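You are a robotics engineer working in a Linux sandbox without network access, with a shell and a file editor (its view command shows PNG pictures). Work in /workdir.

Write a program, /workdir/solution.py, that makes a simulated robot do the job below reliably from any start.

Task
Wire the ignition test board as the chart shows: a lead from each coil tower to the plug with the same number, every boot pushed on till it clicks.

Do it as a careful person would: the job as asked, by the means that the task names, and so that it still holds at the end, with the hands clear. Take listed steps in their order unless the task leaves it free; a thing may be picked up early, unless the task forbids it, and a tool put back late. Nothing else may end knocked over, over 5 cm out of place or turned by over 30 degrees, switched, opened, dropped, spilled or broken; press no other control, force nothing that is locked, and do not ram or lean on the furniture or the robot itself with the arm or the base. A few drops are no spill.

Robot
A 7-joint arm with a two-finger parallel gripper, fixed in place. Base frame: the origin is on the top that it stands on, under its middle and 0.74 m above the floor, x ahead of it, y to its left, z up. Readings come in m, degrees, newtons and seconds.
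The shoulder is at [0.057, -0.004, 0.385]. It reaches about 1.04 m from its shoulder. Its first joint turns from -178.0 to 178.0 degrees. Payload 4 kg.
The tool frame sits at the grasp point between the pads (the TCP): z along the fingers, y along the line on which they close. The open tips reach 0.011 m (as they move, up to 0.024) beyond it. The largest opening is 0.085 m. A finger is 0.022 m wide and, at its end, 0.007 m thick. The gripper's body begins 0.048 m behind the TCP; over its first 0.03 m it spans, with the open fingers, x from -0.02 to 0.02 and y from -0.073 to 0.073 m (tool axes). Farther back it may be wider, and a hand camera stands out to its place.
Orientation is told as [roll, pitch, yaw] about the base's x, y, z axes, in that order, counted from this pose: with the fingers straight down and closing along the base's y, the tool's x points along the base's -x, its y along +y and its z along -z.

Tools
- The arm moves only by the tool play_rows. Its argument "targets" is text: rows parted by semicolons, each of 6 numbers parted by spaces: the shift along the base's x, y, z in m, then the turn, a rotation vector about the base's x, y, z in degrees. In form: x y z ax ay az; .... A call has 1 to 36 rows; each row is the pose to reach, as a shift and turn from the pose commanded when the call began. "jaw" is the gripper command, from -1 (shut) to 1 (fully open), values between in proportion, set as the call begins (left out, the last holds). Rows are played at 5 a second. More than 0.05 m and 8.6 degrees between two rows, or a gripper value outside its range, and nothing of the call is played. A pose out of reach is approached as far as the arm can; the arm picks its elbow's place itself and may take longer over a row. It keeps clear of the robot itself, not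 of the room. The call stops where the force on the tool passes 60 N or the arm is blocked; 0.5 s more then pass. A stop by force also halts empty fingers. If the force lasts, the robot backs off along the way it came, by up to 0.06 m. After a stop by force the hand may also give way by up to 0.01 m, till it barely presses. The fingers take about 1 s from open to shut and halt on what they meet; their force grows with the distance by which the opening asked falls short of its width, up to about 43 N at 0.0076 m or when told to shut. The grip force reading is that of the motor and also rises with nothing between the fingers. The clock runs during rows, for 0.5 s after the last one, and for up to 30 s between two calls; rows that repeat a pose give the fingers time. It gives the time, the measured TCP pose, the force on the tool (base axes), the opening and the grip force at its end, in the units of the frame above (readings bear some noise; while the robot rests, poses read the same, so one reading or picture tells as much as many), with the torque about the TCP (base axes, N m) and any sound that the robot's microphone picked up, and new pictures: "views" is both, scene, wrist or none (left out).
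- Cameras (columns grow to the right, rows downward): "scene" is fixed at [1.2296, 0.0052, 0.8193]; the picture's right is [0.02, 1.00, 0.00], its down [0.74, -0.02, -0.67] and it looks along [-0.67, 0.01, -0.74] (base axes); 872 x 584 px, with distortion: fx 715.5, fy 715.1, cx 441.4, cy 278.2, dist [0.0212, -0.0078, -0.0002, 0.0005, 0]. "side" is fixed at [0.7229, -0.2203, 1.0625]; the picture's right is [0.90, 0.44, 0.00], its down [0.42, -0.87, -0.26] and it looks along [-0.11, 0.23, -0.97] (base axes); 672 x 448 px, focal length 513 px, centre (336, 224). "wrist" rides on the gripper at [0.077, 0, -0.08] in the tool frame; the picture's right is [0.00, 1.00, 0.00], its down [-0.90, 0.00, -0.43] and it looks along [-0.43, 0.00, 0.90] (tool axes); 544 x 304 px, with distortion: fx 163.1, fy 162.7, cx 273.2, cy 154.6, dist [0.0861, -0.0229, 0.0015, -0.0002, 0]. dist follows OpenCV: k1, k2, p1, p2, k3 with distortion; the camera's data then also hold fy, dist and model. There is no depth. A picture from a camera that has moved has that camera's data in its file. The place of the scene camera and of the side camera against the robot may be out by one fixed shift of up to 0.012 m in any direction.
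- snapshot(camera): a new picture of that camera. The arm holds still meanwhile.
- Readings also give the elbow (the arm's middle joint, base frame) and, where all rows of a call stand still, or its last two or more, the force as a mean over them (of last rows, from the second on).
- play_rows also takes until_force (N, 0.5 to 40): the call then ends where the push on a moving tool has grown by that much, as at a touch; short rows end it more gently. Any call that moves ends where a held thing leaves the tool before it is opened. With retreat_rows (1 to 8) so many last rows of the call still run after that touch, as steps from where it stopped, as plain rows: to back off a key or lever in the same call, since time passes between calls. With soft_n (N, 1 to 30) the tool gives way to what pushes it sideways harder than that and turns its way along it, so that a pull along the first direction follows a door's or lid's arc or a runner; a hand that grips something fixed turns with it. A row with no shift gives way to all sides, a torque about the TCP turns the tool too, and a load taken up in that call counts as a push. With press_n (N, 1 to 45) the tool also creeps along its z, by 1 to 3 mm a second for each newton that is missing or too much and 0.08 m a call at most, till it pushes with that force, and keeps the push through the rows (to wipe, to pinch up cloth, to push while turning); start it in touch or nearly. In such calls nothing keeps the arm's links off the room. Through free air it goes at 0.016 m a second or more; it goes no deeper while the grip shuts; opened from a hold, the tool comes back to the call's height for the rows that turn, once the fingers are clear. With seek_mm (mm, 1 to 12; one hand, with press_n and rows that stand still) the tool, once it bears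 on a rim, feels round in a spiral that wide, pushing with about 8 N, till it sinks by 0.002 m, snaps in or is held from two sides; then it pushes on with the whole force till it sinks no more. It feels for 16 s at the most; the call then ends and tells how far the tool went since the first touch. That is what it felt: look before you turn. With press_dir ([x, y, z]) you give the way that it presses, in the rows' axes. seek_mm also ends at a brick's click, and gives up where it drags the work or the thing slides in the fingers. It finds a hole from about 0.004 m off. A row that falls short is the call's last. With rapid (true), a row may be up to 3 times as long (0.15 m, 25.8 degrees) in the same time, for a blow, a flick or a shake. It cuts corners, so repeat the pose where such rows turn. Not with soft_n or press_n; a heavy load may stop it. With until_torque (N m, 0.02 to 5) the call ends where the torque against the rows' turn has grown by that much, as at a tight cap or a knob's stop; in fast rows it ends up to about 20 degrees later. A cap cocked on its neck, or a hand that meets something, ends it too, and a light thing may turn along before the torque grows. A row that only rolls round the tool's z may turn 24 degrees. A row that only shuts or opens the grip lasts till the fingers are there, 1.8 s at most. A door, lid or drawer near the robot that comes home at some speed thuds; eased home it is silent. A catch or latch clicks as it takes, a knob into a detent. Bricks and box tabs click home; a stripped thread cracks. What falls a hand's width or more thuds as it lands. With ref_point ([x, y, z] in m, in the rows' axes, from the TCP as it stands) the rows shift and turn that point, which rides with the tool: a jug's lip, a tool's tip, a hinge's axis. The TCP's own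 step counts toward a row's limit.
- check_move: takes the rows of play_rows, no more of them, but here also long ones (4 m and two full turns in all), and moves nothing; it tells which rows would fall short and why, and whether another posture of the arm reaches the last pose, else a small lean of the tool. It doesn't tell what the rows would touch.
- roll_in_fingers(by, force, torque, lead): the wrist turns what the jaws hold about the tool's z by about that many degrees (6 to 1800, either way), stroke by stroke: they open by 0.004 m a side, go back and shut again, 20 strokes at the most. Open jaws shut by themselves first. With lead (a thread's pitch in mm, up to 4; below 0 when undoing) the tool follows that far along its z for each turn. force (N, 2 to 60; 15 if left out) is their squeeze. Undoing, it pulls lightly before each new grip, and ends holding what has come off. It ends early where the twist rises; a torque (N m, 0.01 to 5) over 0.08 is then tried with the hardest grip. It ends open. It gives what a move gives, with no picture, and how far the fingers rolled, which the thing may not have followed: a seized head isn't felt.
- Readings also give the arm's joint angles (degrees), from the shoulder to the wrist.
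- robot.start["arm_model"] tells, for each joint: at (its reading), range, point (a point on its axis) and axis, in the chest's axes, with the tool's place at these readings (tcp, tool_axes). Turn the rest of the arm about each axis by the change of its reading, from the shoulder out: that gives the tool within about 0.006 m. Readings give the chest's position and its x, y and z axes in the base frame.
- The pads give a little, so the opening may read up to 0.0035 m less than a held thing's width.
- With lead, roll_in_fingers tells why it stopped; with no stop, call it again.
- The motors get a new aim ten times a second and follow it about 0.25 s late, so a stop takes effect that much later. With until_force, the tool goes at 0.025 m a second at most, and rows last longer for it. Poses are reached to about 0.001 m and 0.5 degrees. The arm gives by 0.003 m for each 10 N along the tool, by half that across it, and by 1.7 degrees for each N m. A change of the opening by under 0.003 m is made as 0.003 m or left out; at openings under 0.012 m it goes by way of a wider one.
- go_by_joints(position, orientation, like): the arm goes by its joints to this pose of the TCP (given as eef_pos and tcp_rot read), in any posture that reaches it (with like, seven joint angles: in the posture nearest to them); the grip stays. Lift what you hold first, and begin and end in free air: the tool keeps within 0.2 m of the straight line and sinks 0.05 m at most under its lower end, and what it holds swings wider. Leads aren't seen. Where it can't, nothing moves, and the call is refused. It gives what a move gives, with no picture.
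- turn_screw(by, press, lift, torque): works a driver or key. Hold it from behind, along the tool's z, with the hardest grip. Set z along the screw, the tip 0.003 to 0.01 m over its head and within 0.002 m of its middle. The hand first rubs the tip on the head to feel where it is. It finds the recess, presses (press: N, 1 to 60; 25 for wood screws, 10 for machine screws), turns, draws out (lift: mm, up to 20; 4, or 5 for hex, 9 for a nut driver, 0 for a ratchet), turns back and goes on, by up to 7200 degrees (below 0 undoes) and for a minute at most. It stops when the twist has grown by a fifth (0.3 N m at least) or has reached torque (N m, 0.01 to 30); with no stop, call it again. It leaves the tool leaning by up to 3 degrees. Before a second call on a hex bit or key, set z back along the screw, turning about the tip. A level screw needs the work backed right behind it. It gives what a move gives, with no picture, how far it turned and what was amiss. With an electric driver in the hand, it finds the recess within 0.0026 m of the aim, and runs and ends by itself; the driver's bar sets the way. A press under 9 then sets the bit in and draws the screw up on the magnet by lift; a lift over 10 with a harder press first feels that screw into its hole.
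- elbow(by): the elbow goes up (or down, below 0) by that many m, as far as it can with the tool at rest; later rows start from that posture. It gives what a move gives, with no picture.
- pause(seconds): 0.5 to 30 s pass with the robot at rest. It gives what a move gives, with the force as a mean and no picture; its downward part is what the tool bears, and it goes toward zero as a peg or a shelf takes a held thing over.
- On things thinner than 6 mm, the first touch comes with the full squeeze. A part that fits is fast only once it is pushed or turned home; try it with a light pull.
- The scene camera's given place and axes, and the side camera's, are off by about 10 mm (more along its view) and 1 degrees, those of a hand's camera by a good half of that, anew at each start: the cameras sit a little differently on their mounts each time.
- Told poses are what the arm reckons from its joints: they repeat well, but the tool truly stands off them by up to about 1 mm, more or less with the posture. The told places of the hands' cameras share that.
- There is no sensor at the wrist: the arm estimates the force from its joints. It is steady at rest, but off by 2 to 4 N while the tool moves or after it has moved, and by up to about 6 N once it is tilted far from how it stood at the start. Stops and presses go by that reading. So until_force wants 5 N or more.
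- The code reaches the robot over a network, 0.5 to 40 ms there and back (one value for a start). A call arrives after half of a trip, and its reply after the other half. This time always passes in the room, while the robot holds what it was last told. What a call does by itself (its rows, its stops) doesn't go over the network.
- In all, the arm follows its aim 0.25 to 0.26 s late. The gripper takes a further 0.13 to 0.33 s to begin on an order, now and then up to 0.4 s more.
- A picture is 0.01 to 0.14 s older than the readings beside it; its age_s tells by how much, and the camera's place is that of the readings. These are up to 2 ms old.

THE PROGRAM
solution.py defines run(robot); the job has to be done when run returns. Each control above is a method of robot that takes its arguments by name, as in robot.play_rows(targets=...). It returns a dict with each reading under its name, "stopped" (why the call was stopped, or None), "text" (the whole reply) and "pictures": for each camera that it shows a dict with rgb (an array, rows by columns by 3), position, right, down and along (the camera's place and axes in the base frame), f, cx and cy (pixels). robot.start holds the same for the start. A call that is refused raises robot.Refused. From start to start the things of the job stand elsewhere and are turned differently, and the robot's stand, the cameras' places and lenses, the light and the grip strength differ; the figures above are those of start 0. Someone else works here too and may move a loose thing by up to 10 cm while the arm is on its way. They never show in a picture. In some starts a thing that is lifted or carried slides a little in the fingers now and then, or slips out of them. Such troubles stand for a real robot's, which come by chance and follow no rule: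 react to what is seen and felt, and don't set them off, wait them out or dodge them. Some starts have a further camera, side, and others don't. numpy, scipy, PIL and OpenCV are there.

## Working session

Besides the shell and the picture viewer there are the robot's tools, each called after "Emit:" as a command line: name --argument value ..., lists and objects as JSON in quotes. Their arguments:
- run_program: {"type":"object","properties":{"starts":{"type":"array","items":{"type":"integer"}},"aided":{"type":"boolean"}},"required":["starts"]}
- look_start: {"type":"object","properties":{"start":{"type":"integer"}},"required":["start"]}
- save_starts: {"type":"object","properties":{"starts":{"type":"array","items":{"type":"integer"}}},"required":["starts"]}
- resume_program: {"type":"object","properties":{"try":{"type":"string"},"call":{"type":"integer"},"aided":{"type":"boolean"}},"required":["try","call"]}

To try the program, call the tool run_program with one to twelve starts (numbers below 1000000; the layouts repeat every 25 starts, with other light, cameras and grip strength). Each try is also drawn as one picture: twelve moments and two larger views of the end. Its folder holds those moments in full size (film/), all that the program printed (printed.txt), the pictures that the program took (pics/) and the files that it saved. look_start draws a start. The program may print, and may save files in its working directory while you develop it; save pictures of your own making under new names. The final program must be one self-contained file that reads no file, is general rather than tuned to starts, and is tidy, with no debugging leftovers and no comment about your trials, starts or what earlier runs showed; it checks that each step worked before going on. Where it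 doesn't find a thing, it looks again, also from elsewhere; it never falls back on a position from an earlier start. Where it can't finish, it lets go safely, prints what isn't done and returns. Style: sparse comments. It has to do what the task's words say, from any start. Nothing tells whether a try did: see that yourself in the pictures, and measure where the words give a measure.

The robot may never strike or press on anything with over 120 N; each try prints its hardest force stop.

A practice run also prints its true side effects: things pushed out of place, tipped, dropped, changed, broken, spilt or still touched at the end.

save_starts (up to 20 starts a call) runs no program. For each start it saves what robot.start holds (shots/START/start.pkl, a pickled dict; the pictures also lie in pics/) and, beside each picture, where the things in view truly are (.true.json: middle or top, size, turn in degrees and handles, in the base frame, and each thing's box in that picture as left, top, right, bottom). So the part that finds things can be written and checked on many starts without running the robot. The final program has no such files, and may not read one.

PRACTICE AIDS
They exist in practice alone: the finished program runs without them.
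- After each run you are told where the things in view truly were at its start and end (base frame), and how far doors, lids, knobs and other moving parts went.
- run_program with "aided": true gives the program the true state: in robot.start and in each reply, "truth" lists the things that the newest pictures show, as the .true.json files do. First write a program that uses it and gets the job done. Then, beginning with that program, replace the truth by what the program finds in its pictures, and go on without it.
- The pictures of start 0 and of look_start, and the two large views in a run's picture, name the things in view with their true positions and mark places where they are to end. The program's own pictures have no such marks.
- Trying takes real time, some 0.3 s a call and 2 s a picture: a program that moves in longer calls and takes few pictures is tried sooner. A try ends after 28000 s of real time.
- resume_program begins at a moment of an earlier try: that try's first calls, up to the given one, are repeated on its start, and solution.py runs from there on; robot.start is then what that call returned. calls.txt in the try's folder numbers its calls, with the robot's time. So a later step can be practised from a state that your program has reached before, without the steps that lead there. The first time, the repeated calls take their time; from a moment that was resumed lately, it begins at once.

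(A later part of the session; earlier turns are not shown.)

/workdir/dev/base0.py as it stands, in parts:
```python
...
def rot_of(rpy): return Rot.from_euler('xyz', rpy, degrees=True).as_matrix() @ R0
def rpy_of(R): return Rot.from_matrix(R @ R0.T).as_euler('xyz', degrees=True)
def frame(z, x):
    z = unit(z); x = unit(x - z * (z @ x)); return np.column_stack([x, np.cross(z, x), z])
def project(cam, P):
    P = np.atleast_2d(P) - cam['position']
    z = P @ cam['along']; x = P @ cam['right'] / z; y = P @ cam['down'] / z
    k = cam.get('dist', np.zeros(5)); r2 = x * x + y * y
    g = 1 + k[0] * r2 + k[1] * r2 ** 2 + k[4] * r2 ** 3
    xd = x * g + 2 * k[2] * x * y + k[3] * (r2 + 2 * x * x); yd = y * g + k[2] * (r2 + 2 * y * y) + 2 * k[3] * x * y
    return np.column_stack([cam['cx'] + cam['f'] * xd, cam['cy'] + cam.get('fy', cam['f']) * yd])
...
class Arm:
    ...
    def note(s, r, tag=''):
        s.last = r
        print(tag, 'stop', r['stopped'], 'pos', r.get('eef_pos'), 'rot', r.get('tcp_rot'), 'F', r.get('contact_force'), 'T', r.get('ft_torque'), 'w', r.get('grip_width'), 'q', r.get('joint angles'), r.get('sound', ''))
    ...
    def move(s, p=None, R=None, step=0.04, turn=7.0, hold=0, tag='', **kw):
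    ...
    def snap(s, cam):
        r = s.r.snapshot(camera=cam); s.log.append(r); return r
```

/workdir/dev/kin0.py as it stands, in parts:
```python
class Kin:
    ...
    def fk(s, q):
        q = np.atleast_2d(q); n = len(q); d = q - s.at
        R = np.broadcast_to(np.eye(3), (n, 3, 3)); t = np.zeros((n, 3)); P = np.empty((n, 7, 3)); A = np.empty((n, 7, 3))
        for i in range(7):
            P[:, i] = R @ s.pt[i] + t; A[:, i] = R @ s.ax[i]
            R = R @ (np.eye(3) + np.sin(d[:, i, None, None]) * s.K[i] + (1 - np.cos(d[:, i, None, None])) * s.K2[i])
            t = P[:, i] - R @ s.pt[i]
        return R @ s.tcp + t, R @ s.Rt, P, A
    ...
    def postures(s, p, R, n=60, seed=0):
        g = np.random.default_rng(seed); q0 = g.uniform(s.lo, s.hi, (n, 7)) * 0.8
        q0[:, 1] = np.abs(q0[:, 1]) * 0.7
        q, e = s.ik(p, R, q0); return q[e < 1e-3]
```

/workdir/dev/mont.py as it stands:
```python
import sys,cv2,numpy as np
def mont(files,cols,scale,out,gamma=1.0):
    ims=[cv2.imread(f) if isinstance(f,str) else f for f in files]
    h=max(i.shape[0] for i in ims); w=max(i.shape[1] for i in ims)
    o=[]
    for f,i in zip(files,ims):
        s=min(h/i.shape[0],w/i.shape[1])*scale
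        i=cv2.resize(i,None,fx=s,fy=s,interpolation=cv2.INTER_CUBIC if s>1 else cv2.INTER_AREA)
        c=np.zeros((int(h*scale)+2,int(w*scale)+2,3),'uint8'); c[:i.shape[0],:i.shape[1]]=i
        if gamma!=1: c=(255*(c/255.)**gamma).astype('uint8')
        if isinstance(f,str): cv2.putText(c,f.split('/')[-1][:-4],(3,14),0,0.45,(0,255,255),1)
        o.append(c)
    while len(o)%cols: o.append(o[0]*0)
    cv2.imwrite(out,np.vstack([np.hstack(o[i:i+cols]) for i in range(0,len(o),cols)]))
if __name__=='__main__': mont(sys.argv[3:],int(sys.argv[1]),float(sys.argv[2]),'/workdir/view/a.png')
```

View /workdir/view/a.png

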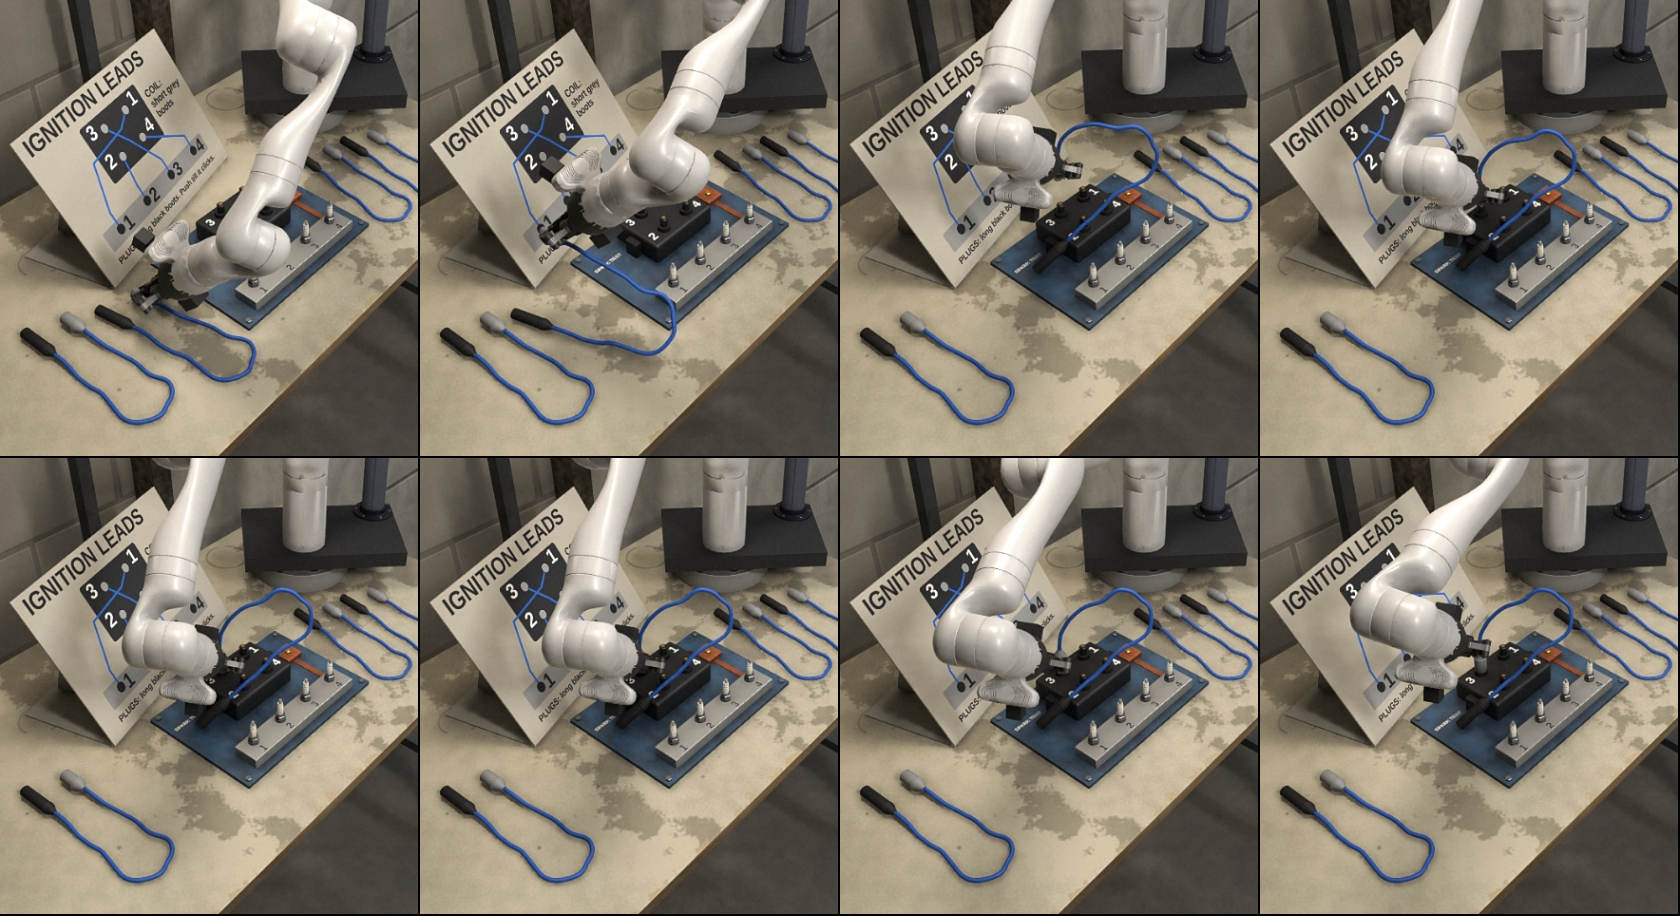

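View /workdir/view/b.png

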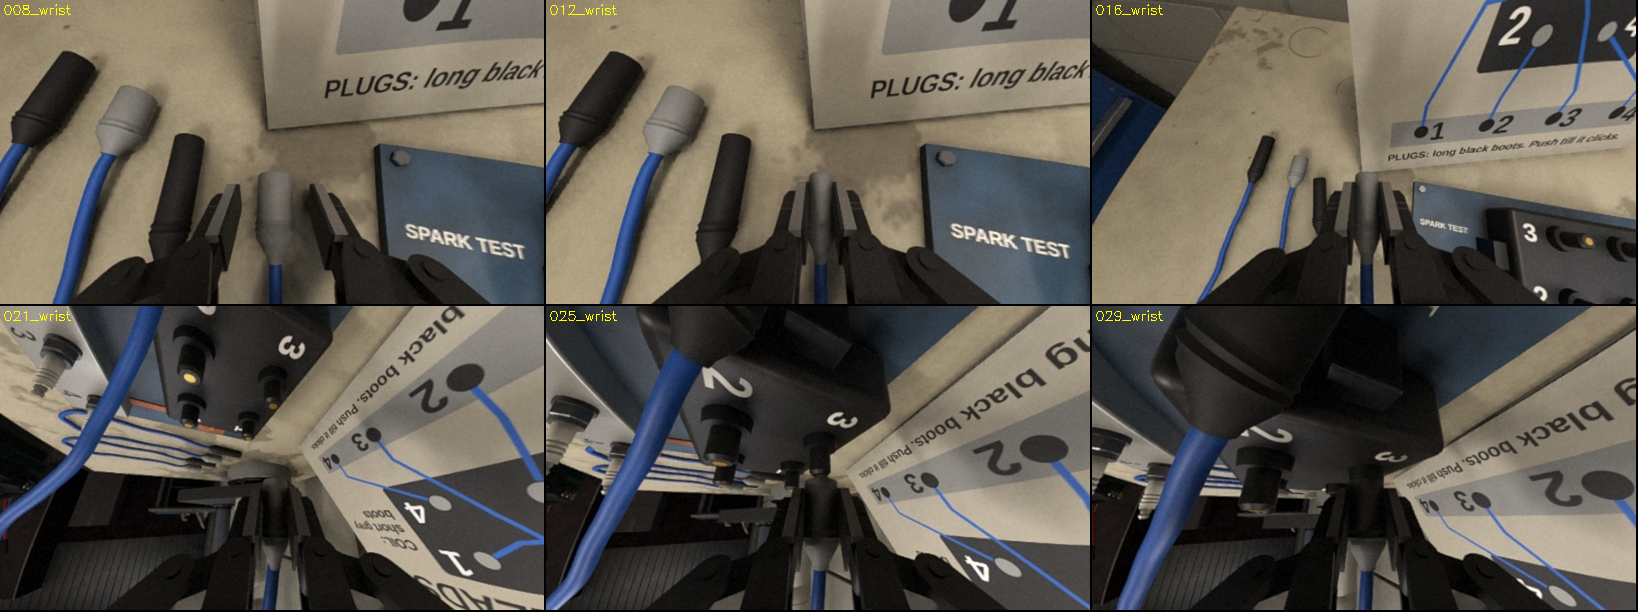

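```bash
cd /workdir
cat > dev/x0.py <<'E'
class X:
    def __init__(s, robot):
        s.robot=robot; s.a=Arm(robot); s.k=Kin(robot.start)
        an=np.radians(135.08); s.ex=np.array([np.cos(an),np.sin(an),0]); s.ey=np.cross(Z,s.ex); s.o=np.array([0.4187,-0.1462,0])
    def B(s,x,y,z): return s.o+x*s.ex+y*s.ey+z*Z
    def H(s,deg): d=np.radians(deg); return np.cos(d)*s.ex+np.sin(d)*s.ey
    def goto(s,p,R):
        a,k=s.a,s.k
        Q = k.postures(p, R, 100); q = np.radians(a.last['joint angles'])
        _,_,P,_ = k.fk(Q)
        lim = np.minimum(Q-k.lo, k.hi-Q).min(1)
        cost = 0.1*np.abs(Q-q).sum(1) - 3*P[:,3,2] - 2*np.minimum(lim,0.5)+5*(Q[:,5]<0)
        b = Q[cost.argmin()]
        r = s.robot.go_by_joints(position=[float(v) for v in p], orientation=[float(v) for v in rpy_of(R)], like=[float(v) for v in np.degrees(b)])
        a.note(r, 'go'); a.p = np.array(p); a.R = R
    def pics(s,cams=('scene','side')):
        for c in cams: r=s.a.snap(c); r['tcp']=(s.a.p,s.a.R)
        M=np.array([s.ex,s.ey,Z])
        print('BOOTS',[(t['name'][0],(M@(t['centre']-s.o)).round(3).tolist(),t['yaw'],t['tilt']) for t in r['truth'] if 'boot' in t['name'] and t['centre'][2]>0.012]); return r
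    def pick(s,c,yaw,half,d,th=45):
        a=s.a; th=np.radians(th); y=np.radians(yaw+90); ax=np.array([np.cos(y),np.sin(y),0]); m=np.array(c)+half*ax
        z=np.sin(th)*ax-np.cos(th)*Z; x=np.cos(th)*ax+np.sin(th)*Z; R=frame(z,x)
        g=m-d*ax; p=g*[1,1,0]+0.0015*Z-0.0235*z+0.011*x
        s.mt=R.T@(m-p); s.th=th
        a.move(a.p+[0,0,.03],jaw=0.0); s.goto(p+0.15*Z,R); a.move(p+0.03*Z); a.move(p,step=0.01); a.move(jaw=-1,hold=3); a.move(p+0.14*Z,step=.03)
    def up(s,h): return frame(-np.sin(s.th)*Z-np.cos(s.th)*h,-np.cos(s.th)*Z+np.sin(s.th)*h)
    def mouth(s): return np.array(s.a.last['eef_pos'])+rot_of(s.a.last['tcp_rot'])@s.mt
E
cat > dev/e4.py <<'E'
def run(robot):
    x=X(robot); a=x.a
    x.pick([0.577,-0.322,0.0105],145,.024,.02)
    a.move(x.B(-.15,-.1,.36),step=.03); x.pics()
    for d in (180,225,270,315):
        R=x.up(x.H(d)); a.move(x.B(0,-.1,.36)-R@x.mt,R,step=.02,turn=4,hold=8); x.pics()
    h=x.H(270); R=x.up(h); T=x.B(-.03,-.0285,.078)
    a.move(T+.25*Z-R@x.mt,R,step=.02,turn=4)
    for z in (.2,.15,.1,.05,.02):
        a.move(T+z*Z-R@x.mt,R,step=.02,hold=2); x.pics()
    for off in (0.002,0.004,0.006,0.008,-0.002,-0.004,-0.006,-0.008):
        a.move(T+off*h+.008*Z-R@x.mt,step=.01)
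        r=a.move(T+off*h-.008*Z-R@x.mt,step=.002,until_force=10); print('OFF',off,(x.mouth()-T).round(4),r['contact_force'],r['grip_width'],r['stopped']); x.pics(('scene',))
        a.move(T+off*h+.02*Z-R@x.mt,step=.01)
    pickle.dump(a.log, open('log.pkl','wb'))
E
cat dev/base0.py dev/kin0.py dev/x0.py dev/e4.py > solution.py
```

```text
(no output)
```

Emit:
run_program --starts '[8]' --aided true

```text
start 8: the program ran to its end; ended at 63 s after 69 calls; force stops 0; side effects: ht coil is still touched; picture: runs/005_start8/film.png
truly, at the start (base frame, m): ignition lead middle [0.739, -0.354, 0.005]; long plug boot middle [0.661, -0.483, 0.009], turned 137.0 degrees; short coil boot middle [0.626, -0.432, 0.011], turned 137.0 degrees; ignition lead middle [0.679, -0.229, 0.005]; long plug boot middle [0.618, -0.367, 0.009], turned 145.0 degrees; short coil boot middle [0.577, -0.322, 0.011], turned 145.0 degrees; ignition lead middle [0.321, 0.107, 0.005]; long plug boot middle [0.219, -0.004, 0.009], turned 126.0 degrees; short coil boot middle [0.195, 0.052, 0.011], turned 126.0 degrees; ignition lead middle [0.272, 0.216, 0.005]; long plug boot middle [0.175, 0.1, 0.009], turned 129.0 degrees; short coil boot middle [0.148, 0.156, 0.011], turned 129.0 degrees; wiring chart middle [0.315, -0.356, 0.133], turned 151.0 degrees
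truly, at the end (base frame, m): ignition lead middle [0.739, -0.354, 0.005]; long plug boot middle [0.661, -0.483, 0.009], turned 137.0 degrees; short coil boot middle [0.626, -0.432, 0.011], turned 137.0 degrees; ignition lead middle [0.357, -0.138, 0.183]; long plug boot middle [0.426, -0.037, 0.058], turned -23.0 degrees; short coil boot middle [0.454, -0.153, 0.122], turned -45.0 degrees; ignition lead middle [0.321, 0.107, 0.005]; long plug boot middle [0.219, -0.004, 0.009], turned 126.0 degrees; short coil boot middle [0.195, 0.052, 0.011], turned 126.0 degrees; ignition lead middle [0.272, 0.216, 0.005]; long plug boot middle [0.175, 0.1, 0.009], turned 129.0 degrees; short coil boot middle [0.148, 0.156, 0.011], turned 129.0 degrees; wiring chart middle [0.315, -0.356, 0.133], turned 151.0 degrees
1061]
tcp_rot: [0.2, -45.1, -135.0]
contact_force: [1.7, 0.3, 1.7]
ft_torque: [0.19, 0.24, -0.12]
grip_width: 0.0224
grasp_force: 24.4
joint angles: [-7.1, 64.4, -15.8, 80.1, 42.1, 81.0, 16.5]
elbow: [0.4349, -0.052, 0.5679]
joints allow a turn about the tool's z of: [270.0, -170.0]
chest position: [0.0, 0.0, 0.3848]
chest axes: [[1.0, 0.0, 0.0], [0.0, 1.0, 0.0], [0.0, 0.0, 1.0]]
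stopped in row 8: the force on the tool changed by as much as was asked; the commanded pose now lies on the row's line, as far along as the tool got
OFF -0.006 [-0.0039 -0.004  -0.0007] [1.7, 0.3, 1.7] 0.0224 stopped in row 8: the force on the tool changed by as much as was asked; the commanded pose now lies on the row's line, as far along as the tool got
BOOTS [('l', [0.072, -0.08, 0.056], -25.0, 61), ('s', [-0.03, -0.023, 0.102], -45.0, 3)]
 stop None pos [0.4654, -0.1406, 0.1265] rot [0.3, -45.0, -135.1] F [2.4, -1.5, -1.3] T [0.35, 0.24, -0.29] w 0.0224 q [-7.4, 61.9, -16.0, 81.1, 41.5, 82.1, 17.3] 
 stop None pos [0.465, -0.1417, 0.1139] rot [0.3, -44.9, -135.1] F [2.3, -1.6, -0.9] T [0.33, 0.21, -0.16] w 0.0224 q [-7.3, 63.2, -15.7, 81.0, 41.9, 80.9, 16.8] 
 stop stopped in row 8: the force on the tool changed by as much as was asked; the commanded pose now lies on the row's line, as far along as the tool got pos [0.4648, -0.1417, 0.106] rot [0.3, -44.9, -135.1] F [2.2, 0.8, 2.7] T [0.53, -0.17, 0.02] w 0.0224 q [-7.1, 64.0, -15.4, 80.9, 41.9, 80.2, 16.4] 
clock: 61.8
eef_pos: [0.4648, -0.1417, 0.106]
tcp_rot: [0.3, -44.9, -135.1]
contact_force: [2.2, 0.8, 2.7]
ft_torque: [0.53, -0.17, 0.02]
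grip_width: 0.0224
grasp_force: 24.3
joint angles: [-7.1, 64.0, -15.4, 80.9, 41.9, 80.2, 16.4]
elbow: [0.4339, -0.0518, 0.5709]
joints allow a turn about the tool's z of: [270.0, -170.0]
chest position: [0.0, 0.0, 0.3848]
chest axes: [[1.0, 0.0, 0.0], [0.0, 1.0, 0.0], [0.0, 0.0, 1.0]]
stopped in row 8: the force on the tool changed by as much as was asked; the commanded pose now lies on the row's line, as far along as the tool got
OFF -0.008 [-0.006  -0.0054 -0.0009] [2.2, 0.8, 2.7] 0.0224 stopped in row 8: the force on the tool changed by as much as was asked; the commanded pose now lies on the row's line, as far along as the tool got
BOOTS [('l', [0.072, -0.08, 0.055], -26.0, 62), ('s', [-0.029, -0.021, 0.101], -45.0, 4)]
 stop None pos [0.4651, -0.1423, 0.1269] rot [0.4, -44.9, -135.2] F [-0.4, 0.8, -2.9] T [-0.05, -0.05, -0.05] w 0.0224 q [-7.3, 61.7, -15.6, 81.3, 41.3, 81.7, 17.5]
```

```bash
cd /workdir; grep -E "^BOOTS|heard|^OFF" runs/005_start8/printed.txt | cut -c1-130; cd runs/005_start8/pics; python3 -c "
import sys,glob; sys.path.insert(0,'/workdir/dev')
from mont import *
f=sorted(glob.glob('*scene.png'))[1:]
S=[cv2.imread(x)[0:460,130:590] for x in f]
mont([S[i] for i in (0,1,2,3,4,5,7,9)],4,0.9,'/workdir/view/a.png')
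"
```

```text
BOOTS [('l', [-0.243, -0.126, 0.031], -125.0, 50), ('s', [-0.151, -0.096, 0.345], 145.0, 91)]
BOOTS [('l', [0.036, -0.194, 0.129], -102.0, 9), ('s', [-0.011, -0.1, 0.38], -140.0, 9)]
BOOTS [('l', [0.034, -0.193, 0.128], -101.0, 9), ('s', [-0.01, -0.101, 0.379], -139.0, 9)]
BOOTS [('l', [0.036, -0.188, 0.125], -101.0, 10), ('s', [-0.01, -0.101, 0.379], -139.0, 9)]
BOOTS [('l', [0.038, -0.19, 0.125], -100.0, 10), ('s', [-0.009, -0.1, 0.379], -138.0, 9)]
BOOTS [('l', [0.045, -0.181, 0.121], -94.0, 9), ('s', [-0.009, -0.095, 0.376], -134.0, 9)]
BOOTS [('l', [0.058, -0.176, 0.117], -88.0, 9), ('s', [-0.009, -0.094, 0.375], -133.0, 9)]
BOOTS [('l', [0.053, -0.172, 0.115], -89.0, 10), ('s', [-0.009, -0.092, 0.372], -131.0, 9)]
BOOTS [('l', [0.074, -0.089, 0.063], -22.0, 45), ('s', [-0.03, -0.029, 0.152], -45.0, 4)]
BOOTS [('l', [0.073, -0.083, 0.059], -24.0, 54), ('s', [-0.03, -0.027, 0.122], -45.0, 4)]
OFF 0.002 [ 0.0004 -0.0001 -0.0031] [0.7, -4.3, 1.2] 0.0224 stopped in row 8: the force on the tool changed by as much as was aske
BOOTS [('l', [0.071, -0.08, 0.057], -26.0, 60), ('s', [-0.031, -0.029, 0.099], -45.0, 3)]
OFF 0.004 [0.0043 0.0042 0.    ] [3.4, -0.4, 0.6] 0.0224 stopped in row 8: the force on the tool changed by as much as was asked; 
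BOOTS [('l', [0.071, -0.082, 0.058], -23.0, 58), ('s', [-0.03, -0.034, 0.103], -45.0, 3)]
OFF 0.006 [0.0035 0.0034 0.0001] [0.7, 0.0, 0.9] 0.0224 stopped in row 8: the force on the tool changed by as much as was asked; t
BOOTS [('l', [0.072, -0.081, 0.057], -23.0, 59), ('s', [-0.031, -0.034, 0.103], -45.0, 3)]
OFF 0.008 [0.0057 0.0056 0.0003] [-0.4, -1.5, 1.2] 0.0224 stopped in row 8: the force on the tool changed by as much as was asked;
BOOTS [('l', [0.071, -0.082, 0.058], -23.0, 58), ('s', [-0.031, -0.036, 0.103], -45.0, 3)]
OFF -0.002 [-0.0002 -0.0007 -0.0072] [5.4, 0.2, 2.9] 0.0224 None
BOOTS [('l', [0.071, -0.079, 0.055], -25.0, 62), ('s', [-0.031, -0.028, 0.095], -45.0, 3)]
OFF -0.004 [-0.0007 -0.0013 -0.0038] [2.5, 2.3, 9.5] 0.0224 None
BOOTS [('l', [0.072, -0.08, 0.056], -25.0, 62), ('s', [-0.031, -0.026, 0.098], -45.0, 3)]
OFF -0.006 [-0.0039 -0.004  -0.0007] [1.7, 0.3, 1.7] 0.0224 stopped in row 8: the force on the tool changed by as much as was aske
BOOTS [('l', [0.072, -0.08, 0.056], -25.0, 61), ('s', [-0.03, -0.023, 0.102], -45.0, 3)]
OFF -0.008 [-0.006  -0.0054 -0.0009] [2.2, 0.8, 2.7] 0.0224 stopped in row 8: the force on the tool changed by as much as was aske
BOOTS [('l', [0.072, -0.08, 0.055], -26.0, 62), ('s', [-0.029, -0.021, 0.101], -45.0, 4)]
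```

View /workdir/view/a.png

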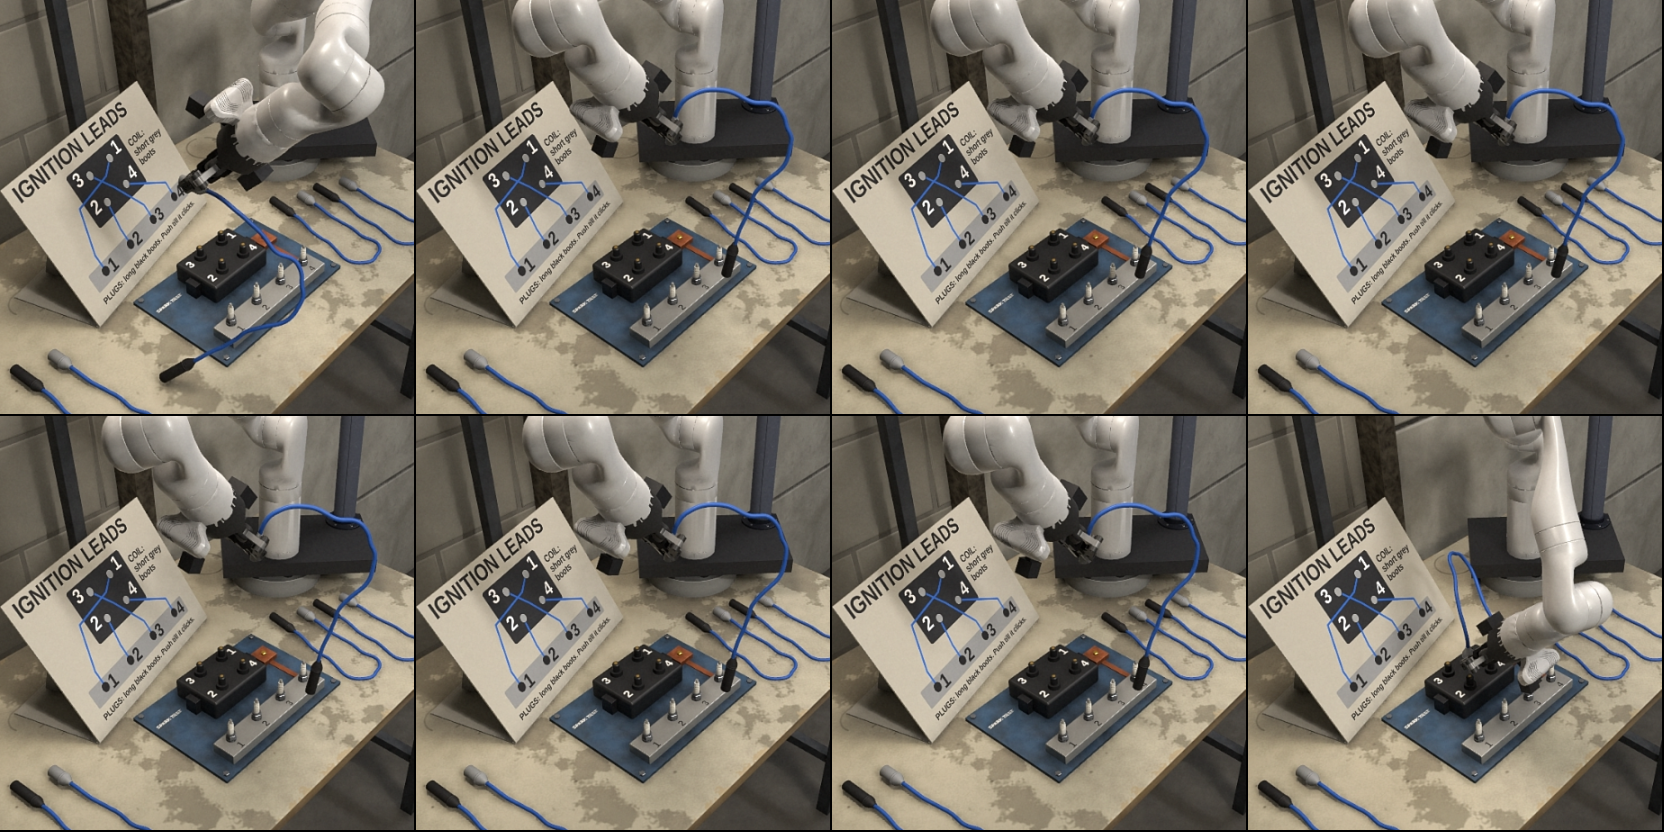

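```bash
cd /workdir
cat > /tmp/t.py <<'E'
exec(open('dev/base0.py').read())
import json
sys.path.insert(0,'dev'); from mont import mont
out=[]
for i in (8,3):
    s=pickle.load(open(f'shots/{i}/start.pkl','rb')); cam=s['pictures']['scene']
    t=[t for t in json.load(open(f'shots/{i}/pics/000_scene.true.json'))['things'] if 'chart' in t['name']][0]
    a=np.radians(t['yaw']); ex=np.array([np.cos(a),np.sin(a),0]); ey=np.cross(Z,ex); o=np.array(t['centre'])*[1,1,0]
    X,V=np.meshgrid(np.arange(-.24,.24,.0008),np.arange(-.03,.33,.0008)[::-1])
    P=o+X[...,None]*ex+(-.0965+V*.451)[...,None]*ey+(V*.892)[...,None]*Z
    uv=project(cam,P.reshape(-1,3)).astype('f4').reshape(*X.shape,2)
    im=cv2.remap(cam['rgb'][...,::-1].copy(),uv[...,0],uv[...,1],cv2.INTER_CUBIC)
    for x in np.arange(-.2,.21,.05): im[::5,int((x+.24)/.0008)]=(0,0,255)
    for x in np.arange(0,.31,.05): im[int((.33-x)/.0008),::5]=(0,0,255)
    out.append(im)
for i in (0,8,5,10,16,11):
    s=pickle.load(open(f'shots/{i}/start.pkl','rb')); cam=s['pictures']['side' if i in(0,) else 'scene']
    X,V=np.meshgrid(np.arange(-.3,.3,.001),np.arange(-.15,.3,.001)[::-1])
    P=np.stack([X,V,0*X+.1],-1)
    uv=project(cam,P.reshape(-1,3)).astype('f4').reshape(*X.shape,2)
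    im=cv2.remap(cam['rgb'][...,::-1].copy(),uv[...,0],uv[...,1],cv2.INTER_CUBIC); im=(255*(im/255.)**.6).astype('uint8')
    for x in np.arange(-.2,.21,.1): im[::5,int((x+.3)/.001)]=(0,0,255)
    for x in np.arange(-.1,.21,.1): im[int((.3-x)/.001),::5]=(0,0,255)
    out.append(im)
mont(out,4,.72,'view/a.png')
E
python3 /tmp/t.py
```

```text
(no output)
```

View /workdir/view/a.png

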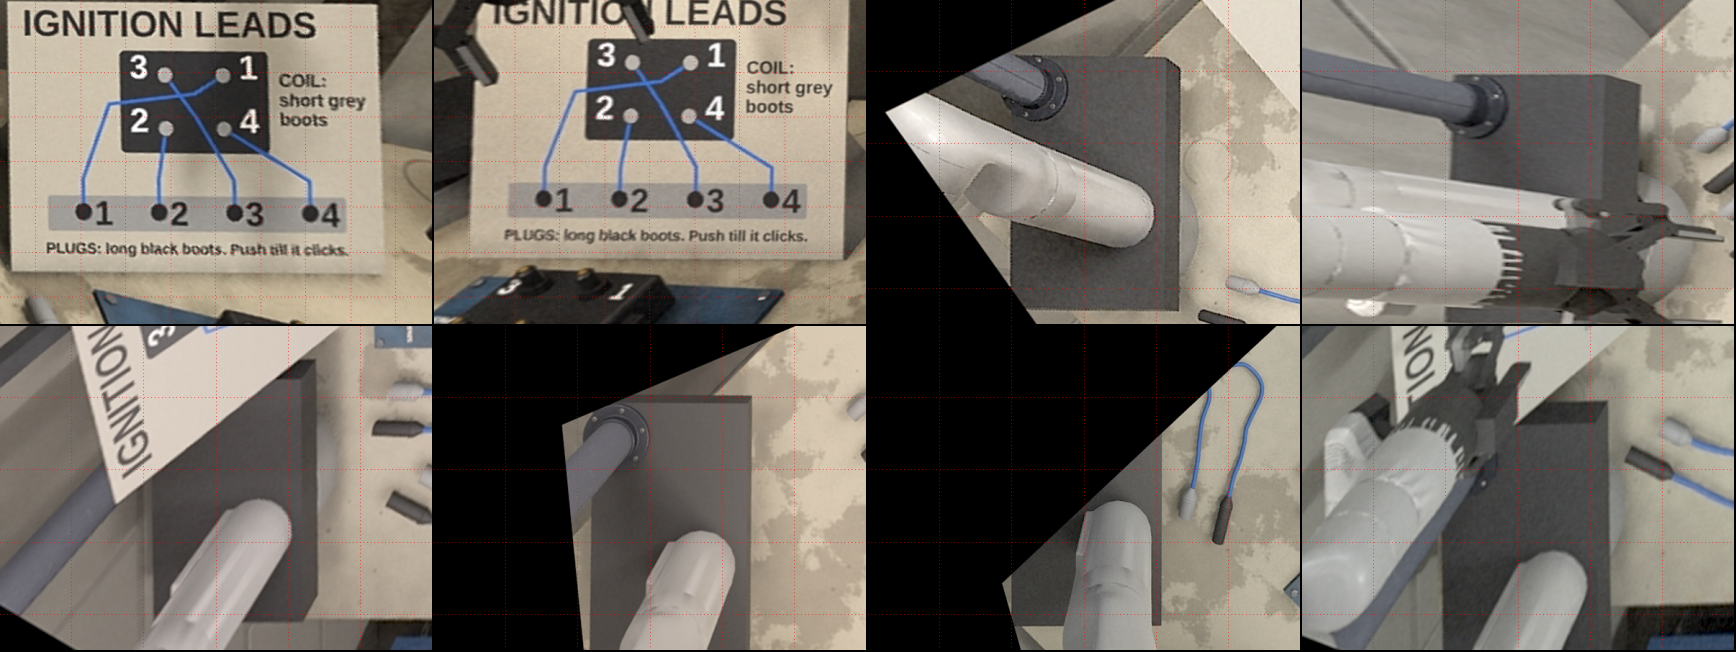

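```bash
cd /workdir; mkdir -p src
cat > build.sh <<'E'
#!/bin/bash
cd /workdir
: > solution.py
first=1
for f in src/*.py "$@"; do
  [ $first = 1 ] || printf '\n\n' >> solution.py
  first=0
  cat $f >> solution.py
done
python3 -c "import ast;ast.parse(open('solution.py').read())"
E
chmod +x build.sh
cat > src/1_geom.py <<'E'
"""Wires the ignition test board: grey boots on the coil towers, black boots on the plugs."""
import itertools

import cv2
import numpy as np
from scipy import ndimage
from scipy.optimize import least_squares, minimize
from scipy.spatial import cKDTree
from scipy.spatial.transform import Rotation

UP = np.array([0.0, 0.0, 1.0])
TOOL_DOWN = np.diag([-1.0, 1.0, -1.0])

# Board frame: origin on the bench under the coil's middle, x along the rail, y toward the chart.
TOWERS = np.array([[x, y, 0.078] for y in (0.0285, -0.0285) for x in (-0.03, 0.03)])
PLUGS = np.array([[x, -0.1186, 0.079] for x in (-0.105, -0.035, 0.035, 0.105)])
BRASS = np.vstack([TOWERS, [0.1241, -0.002, 0.0235]])
PLATE = (-0.17, 0.17, -0.167, 0.073, 0.007)
RAIL = (-0.1336, 0.1336, -0.152, -0.1025, 0.03)
COIL = (-0.073, 0.073, -0.052, 0.052, 0.05)
COIL_EARS = (-0.087, 0.087, -0.014, 0.014, 0.042)
BLOCK = (0.104, 0.144, -0.0215, 0.018, 0.0195)
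STRAP = (0.118, 0.13, -0.1025, -0.0215, 0.01)
CHART_HALF_WIDTH, CHART_DEPTH, CHART_HEIGHT, CHART_LEAN = 0.21, 0.193, 0.265, np.radians(27)


class Unfinished(Exception):
    """The job cannot be carried on."""


def unit(v):
    v = np.asarray(v, float)
    return v / np.maximum(np.linalg.norm(v, axis=-1, keepdims=True), 1e-12)


def dot(a, b):
    return np.sum(a * b, axis=-1)


def norm(v):
    return np.linalg.norm(v, axis=-1)


def turn(rotvec):
    rotvec = np.asarray(rotvec, float)
    return Rotation.from_rotvec(rotvec.reshape(-1, 3)).as_matrix().reshape(rotvec.shape + (3,))


def rotvec_of(R):
    return Rotation.from_matrix(R.reshape(-1, 3, 3)).as_rotvec().reshape(R.shape[:-1])


def transposed(R):
    return np.swapaxes(R, -1, -2)


def apply(R, v):
    return (R @ np.asarray(v, float)[..., None])[..., 0]


def frame(z, x):
    z, x = np.broadcast_arrays(unit(z), x)
    x = unit(x - z * dot(z, x)[..., None])
    return np.stack([x, np.cross(z, x), z], axis=-1)


def heading(angle):
    angle = np.asarray(angle, float)
    return np.stack([np.cos(angle), np.sin(angle), np.zeros_like(angle)], axis=-1)


def grid(*axes):
    return np.stack(np.meshgrid(*axes, indexing="ij"), axis=-1).reshape(-1, len(axes))


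def sample(image, uv):
    """Bilinear values of an image at any array of pixel positions."""
    flat = np.asarray(uv, np.float32).reshape(-1, 2)
    padded = np.pad(flat, ((0, -len(flat) % 1024 or 1024), (0, 0))).reshape(-1, 1024, 2)
    out = cv2.remap(image, padded, None, cv2.INTER_LINEAR, borderMode=cv2.BORDER_REPLICATE)
    return out.reshape((-1,) + image.shape[2:])[:len(flat)].reshape(uv.shape[:-1] + image.shape[2:])


class Place:
    """A frame on the bench top."""

    def __init__(self, x, y, yaw):
        self.pose = np.array([x, y, yaw], float)
        self.origin = np.array([x, y, 0.0])
        self.yaw = yaw
        self.R = turn(UP * yaw)

    def to_base(self, points):
        return np.asarray(points, float) @ self.R.T + self.origin

    def to_local(self, points):
        return (np.asarray(points, float) - self.origin) @ self.R


class View:
    """A picture with its camera, optionally corrected for the camera's mounting error."""

    def __init__(self, picture, error=np.zeros(6)):
        self.picture = picture
        self.rgb = picture["rgb"]
        told = frame(picture["along"], np.asarray(picture["right"], float))
        self.position = picture["position"] + told @ error[:3]
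        self.R = told @ turn(error[3:])
        self.focal = np.array([picture["f"], picture.get("fy", picture["f"])])
        self.centre = np.array([picture["cx"], picture["cy"]])
        self.dist = np.asarray(picture.get("dist", np.zeros(5)), float)
        self.size = np.array(self.rgb.shape[1::-1])

    def project(self, points):
        """Pixel positions, and whether each lies in the picture."""
        local = (points - self.position) @ self.R
        depth = np.maximum(local[..., 2], 1e-3)
        x, y = local[..., 0] / depth, local[..., 1] / depth
        r2 = x * x + y * y
        ahead = (local[..., 2] > 0.02) & (r2 < 3.2)
        r2 = np.minimum(r2, 3.2)
        k1, k2, p1, p2, k3 = self.dist
        gain = 1 + r2 * (k1 + r2 * (k2 + r2 * k3))
        u = x * gain + 2 * p1 * x * y + p2 * (r2 + 2 * x * x)
        v = y * gain + 2 * p2 * x * y + p1 * (r2 + 2 * y * y)
        uv = np.clip(np.stack([u, v], axis=-1) * self.focal + self.centre, -5000, 5000)
        return uv, ahead & np.all((uv > 1) & (uv < self.size - 2), axis=-1)

    def rays(self, uv):
        K = np.array([[self.focal[0], 0, self.centre[0]], [0, self.focal[1], self.centre[1]], [0, 0, 1]])
        flat = np.asarray(uv, float).reshape(-1, 1, 2)
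        xy = cv2.undistortPointsIter(flat, K, self.dist, None, None, (3, 30, 1e-6)).reshape(-1, 2)
        return np.column_stack([xy, np.ones(len(xy))]) @ self.R.T

    def on_level(self, uv, z):
        rays = self.rays(uv)
        return self.position + rays * (z - self.position[2]) / np.minimum(rays[:, 2:], -1e-3)

    def log_colour(self, blur):
        return np.log(cv2.GaussianBlur(self.rgb.astype(np.float32), (0, 0), blur) + 10)
E
cat > src/3_board.py <<'E'
def board_pattern():
    """Points on the board's top faces and the bench around it, with their rough colours."""
    parts = [((-0.2, 0.2, -0.19, 0.09, 0.0), (175, 165, 140)), (PLATE, (55, 80, 105)), (STRAP, (175, 95, 55)),
             (BLOCK, (175, 95, 55)), (RAIL, (160, 160, 160)), (COIL, (45, 45, 45))]
    xy = grid(np.arange(-0.196, 0.2, 0.008), np.arange(-0.188, 0.09, 0.008))
    z, colour = np.zeros(len(xy)), np.zeros((len(xy), 3))
    for (x0, x1, y0, y1, top), rgb in parts:
        inside = (xy[:, 0] > x0) & (xy[:, 0] < x1) & (xy[:, 1] > y0) & (xy[:, 1] < y1)
        z[inside], colour[inside] = top, rgb
    return np.column_stack([xy, z]), np.log(colour + 10)


def chart_pattern():
    """Points on the chart's face, from the middle of its foot, with their rough colours."""
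    parts = [((-0.19, 0.135, 0.262, 0.288), 110), ((-0.162, 0.169, 0.045, 0.083), 140),
             ((-0.164, 0.171, 0.019, 0.032), 135), ((0.095, 0.175, 0.16, 0.22), 145),
             ((-0.082, 0.084, 0.133, 0.245), 55)]
    xv = grid(np.arange(-0.2, 0.201, 0.008), np.arange(0.006, 0.295, 0.008))
    shade = np.full(len(xv), 190.0)
    for (x0, x1, v0, v1), grey in parts:
        shade[(xv[:, 0] > x0) & (xv[:, 0] < x1) & (xv[:, 1] > v0) & (xv[:, 1] < v1)] = grey
    for x in (-0.126, -0.042, 0.042, 0.126):
        shade[norm(xv - [x, 0.066]) < 0.01] = 60
    points = np.column_stack([xv[:, 0], xv[:, 1] * np.sin(CHART_LEAN), xv[:, 1] * np.cos(CHART_LEAN)])
    return points, np.log(np.tile(shade[:, None], 3) + 10)


def likeness(view, image, points, colours):
    """Correlation of the expected with the seen colours, for one set of points or a stack of sets."""
    uv, seen = view.project(points)
    weight = seen[..., None].astype(np.float32)
    count = np.maximum(weight.sum(-2, keepdims=True), 1)

    def centred(values):
        values = values - 0.6 * values.mean(-1, keepdims=True)
        return (values - (values * weight).sum(-2, keepdims=True) / count) * weight

    a, b = centred(sample(image, uv)), centred(colours)
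    match = (a * b).sum((-1, -2)) / np.sqrt((a * a).sum((-1, -2)) * (b * b).sum((-1, -2)) + 1e-9)
    return match * np.sqrt(seen.mean(-1))


def placed(poses, points):
    return points @ transposed(turn(poses[:, 2:] * UP)) + (poses * [1, 1, 0])[:, None]


def polish(score, start, steps):
    steps = np.asarray(steps, float)
    simplex = np.vstack([np.zeros(len(steps)), np.eye(len(steps))])
    best = minimize(lambda x: -score(start + x * steps), simplex[0], method="Nelder-Mead",
                    options={"initial_simplex": simplex, "xatol": 0.03, "fatol": 1e-4})
    return start + best.x * steps, -best.fun


def best_place(views, pattern, poses):
    """The pose on the bench, out of the given ones and then refined, at which a pattern fits the pictures best."""
    points, colours = pattern
    coarse = [v.log_colour(0.005 * v.focal[0] + 1) for v in views]
    fine = [v.log_colour(1.5) for v in views]

    def score(poses, images, every):
        where = placed(poses, points[::every])
        return np.mean([likeness(v, i, where, colours[::every]) for v, i in zip(views, images)], axis=0)

    scores = np.concatenate([score(part, coarse, 5) for part in np.array_split(poses, len(poses) // 500 + 1)])
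    fits = [polish(lambda p: score(p[None], fine, 1)[0], poses[i], (0.01, 0.01, 0.05))
            for i in np.argsort(-scores)[:4]]
    pose, quality = max(fits, key=lambda fit: fit[1])
    return Place(*pose), quality


def find_board(view):
    """The board's rough place in one picture, searched about the copper-coloured patches."""
    red, green, blue = cv2.split(view.log_colour(1.5))
    copper = cv2.GaussianBlur(red - green + 0.3 * (green - blue), (0, 0), 0.004 * view.focal[0])
    rows, columns = np.nonzero(copper == cv2.dilate(copper, np.ones((15, 15))))
    spots = view.on_level(np.column_stack([columns, rows]), BLOCK[4])
    order = [i for i in np.argsort(-copper[rows, columns]) if norm(spots[i]) < 1.0][:12]
    if not order:
        return None
    yaws = np.radians(np.arange(0, 360, 4))
    middles = (spots[order][:, None] - apply(turn(yaws[:, None] * UP), BRASS[4])).reshape(-1, 3)
    board, quality = best_place([view], board_pattern(), np.column_stack([middles[:, :2], np.tile(yaws, len(order))]))
    return board if quality > 0.55 else None


def find_chart(views, board):
    near = grid(np.arange(-0.24, 0.25, 0.02), np.arange(0.04, 0.33, 0.02), np.radians(np.arange(-40, 41, 8)))
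    poses = np.column_stack([board.to_base(near * [1, 1, 0])[:, :2], near[:, 2] + board.yaw])
    return best_place(views, chart_pattern(), poses)


def brass_spots(view):
    red, green, blue = cv2.split(view.log_colour(0.6))
    yellow = np.minimum(red, green + 0.3) - blue - 2 * np.maximum(red - green - 0.4, 0)
    yellow *= np.exp(0.5 * (green - 5))
    smooth = cv2.GaussianBlur(yellow, (0, 0), 1.3)
    contrast = smooth - cv2.medianBlur(cv2.GaussianBlur(yellow, (0, 0), 5), 5)
    peaks = (contrast == cv2.dilate(contrast, np.ones((11, 11)))) & (contrast > 0.08)
    peaks[:8] = peaks[-8:] = peaks[:, :8] = peaks[:, -8:] = False
    offsets = np.arange(-7, 8)
    spots = []
    for row, column in zip(*np.nonzero(peaks)):
        patch = yellow[row - 7:row + 8, column - 7:column + 8]
        floor = np.median(patch)
        rise = smooth[row, column] - floor
        weight = np.clip(patch - floor - 0.4 * rise, 0, 0.35 * rise)
        total = weight.sum()
        if total > 0 and weight[1:-1, 1:-1].sum() > 0.95 * total:
            spots.append([column + weight.sum(0) @ offsets / total, row + weight.sum(1) @ offsets / total])
    return np.array(spots).reshape(-1, 2)


def calibrate(pictures, board):
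    """Solves the hand camera's mounting error and the board's place together, from the brass tips."""
    points, colours = board_pattern()
    images = [View(p).log_colour(2.0) for p in pictures]
    spread = np.array([0.006, 0.006, 0.012, 0.012, 0.012, 0.012])

    def score(x):
        where = Place(*x[3:]).to_base(points[::2])
        error = np.r_[x[:3], 0, 0, 0]
        return np.mean([likeness(View(p, error), i, where, colours[::2]) for p, i in zip(pictures, images)])

    x, _ = polish(score, np.r_[0, 0, 0, board.pose], (0.006, 0.006, 0.01, 0.01, 0.01, 0.03))
    x = np.r_[x[:3], 0, 0, 0, x[3:]]
    spots = [brass_spots(View(p)) for p in pictures]

    def expected(x):
        where = Place(*x[6:]).to_base(BRASS)
        return np.array([View(p, x[:6]).project(where)[0] for p in pictures])

    for reach in (12, 5, 2):
        uv = expected(x)
        seen = np.full_like(uv, np.inf)
        for i, found in enumerate(spots):
            if len(found):
                seen[i] = found[norm(uv[i][:, None] - found).argmin(1)]
        used = norm(seen - uv) < reach
        if used.sum() < 15 or used[:, 4].sum() < 2:
            return None
        fit = least_squares(lambda x: np.r_[(expected(x) - seen)[used].ravel() / 0.3, x[:6] / spread], x,
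                            loss="soft_l1", x_scale=0.01)
        x = fit.x
    return (x[:6], Place(*x[6:])) if np.median(np.abs(fit.fun)) < 1.5 else None


DIGITS = {1: [[(-4, 6), (0, 9), (0, -9)], [(-5, -9), (5, -9)]],
          2: [[(-5, 5), (-3, 8), (0, 9), (4, 7), (4, 3), (-5, -7), (-5, -9), (5, -9)]],
          3: [[(-5, 6), (0, 9), (4, 7), (4, 3), (-1, 0), (5, -3), (4, -7), (0, -9), (-5, -6)]],
          4: [[(3, -9), (3, 9), (-6, -4), (7, -4)]]}


def read_numbers(views, middles, light):
    """The numbers 1 to 4 that are printed at four places on the board, and the margin of that reading."""
    size = 0.00095 if light else 0.0008
    templates = {}
    for digit, strokes in DIGITS.items():
        canvas = np.zeros((52, 40), np.uint8)
        cv2.polylines(canvas, [np.int32(np.array(s) * [2, -2] + [20, 26]) for s in strokes], False, 255, 6)
        templates[digit] = cv2.GaussianBlur(canvas.astype(np.float32), (0, 0), 2.5)
    down, right = np.mgrid[-32:32, -26:26] * size / 2
    patch = np.stack([right, -down, 0 * down], axis=-1)
    scores = np.zeros((4, 5))
    for view, board in views:
        grey = view.log_colour(0.3).mean(2) * (1 if light else -1)
        for i, middle in enumerate(middles):
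            uv, seen = view.project(board.to_base(middle + patch))
            if seen.all():
                for digit, template in templates.items():
                    match = cv2.matchTemplate(sample(grey, uv), template, cv2.TM_CCOEFF_NORMED).max()
                    scores[i, digit] += max(match, 0) ** 3
    ranked = sorted(itertools.permutations(DIGITS), key=lambda order: -scores[range(4), order].sum())
    return ranked[0], scores[range(4), ranked[0]].sum() - scores[range(4), ranked[1]].sum()
E
cat > dev/load.py <<'E'
import glob, pickle, json, time, sys, os
for f in sorted(glob.glob('/workdir/src/*.py')): exec(compile(open(f).read(), f, 'exec'))
sys.path.insert(0,'/workdir/dev'); from mont import mont
np.set_printoptions(precision=3,suppress=True,linewidth=170)
E
cat > /tmp/t.py <<'E'
exec(open('dev/load.py').read())
B={}
for i in range(20):
    s=pickle.load(open(f'shots/{i}/start.pkl','rb')); v=View(s['pictures']['scene']); t=time.time()
    b=find_board(v); q=likeness(v,v.log_colour(1.5),b.to_base(board_pattern()[0]),board_pattern()[1])
    c,qc=find_chart([v],b); B[i]=(b.pose,c.pose)
    T=[t for t in json.load(open(f'shots/{i}/pics/000_scene.true.json'))['things'] if 'chart' in t['name']]
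    e=(c.to_local(T[0]['centre'])[:2]-[0,.0965],round((np.degrees(c.yaw)-T[0]['yaw']+90)%180-90)) if T else ''
    print(i,b.pose[:2],round(np.degrees(b.yaw)),'q%.2f'%q,'base in board',b.to_local([.06,0,0])[:2],'chart',b.to_local(c.origin)[:2],round(np.degrees(c.yaw-b.yaw)),'q%.2f'%qc,e,'%.1fs'%(time.time()-t))
pickle.dump(B,open('dev/rough.pkl','wb'))
P=[r['pictures']['wrist'] for r in pickle.load(open('runs/003_start8/log.pkl','rb')) if 'wrist' in r['pictures']]
t=time.time(); e,b=calibrate([P[i] for i in (0,1,2,3,12)],Place(*B[8][0])); print(e[:3]*1000,np.degrees(e[3:]),b.pose[:2]*1000,np.degrees(b.yaw),time.time()-t)
V=[(View(P[i],e),b) for i in (0,1,2,3,12)]
print(read_numbers(V,TOWERS*[1.97,1,0]+[0,.001,.05],True),read_numbers(V,PLUGS*[1,0,0]+[0,-.1415,.03],False))
E
python3 /tmp/t.py
```

```text
0 [0.498 0.147] 45 q0.60 base in board [-0.412  0.208] chart [0.063 0.129] -12 q0.79  0.6s
1 [ 0.431 -0.158] 137 q0.68 base in board [0.379 0.139] chart [-0.252  0.036] 46 q0.56 (array([ 0.319, -0.155]), 46) 0.6s
2 [ 0.429 -0.176] 136 q0.62 base in board [0.387 0.131] chart [-0.127  0.158] 6 q0.77  0.6s
3 [0.374 0.154] 48 q0.56 base in board [-0.325  0.129] chart [-0.018  0.135] 2 q0.69 (array([ 0.044, -0.068]), 2) 0.6s
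4 [0.479 0.127] 46 q0.72 base in board [-0.382  0.214] chart [-0.075  0.137] 8 q0.79 (array([ 0.035, -0.011]), 1) 0.6s
5 [0.234 0.357] 90 q0.78 base in board [-0.357  0.175] chart [0.098 0.135] 13 q0.81  0.5s
6 [ 0.49  -0.208] 136 q0.62 base in board [0.454 0.147] chart [0.04 0.09] -5 q0.77  0.5sTraceback (most recent call last):
  File "/tmp/t.py", line 5, in <module>
    b=find_board(v); q=likeness(v,v.log_colour(1.5),b.to_base(board_pattern()[0]),board_pattern()[1])
                                                    ^^^^^^^^^
AttributeError: 'NoneType' object has no attribute 'to_base'
```

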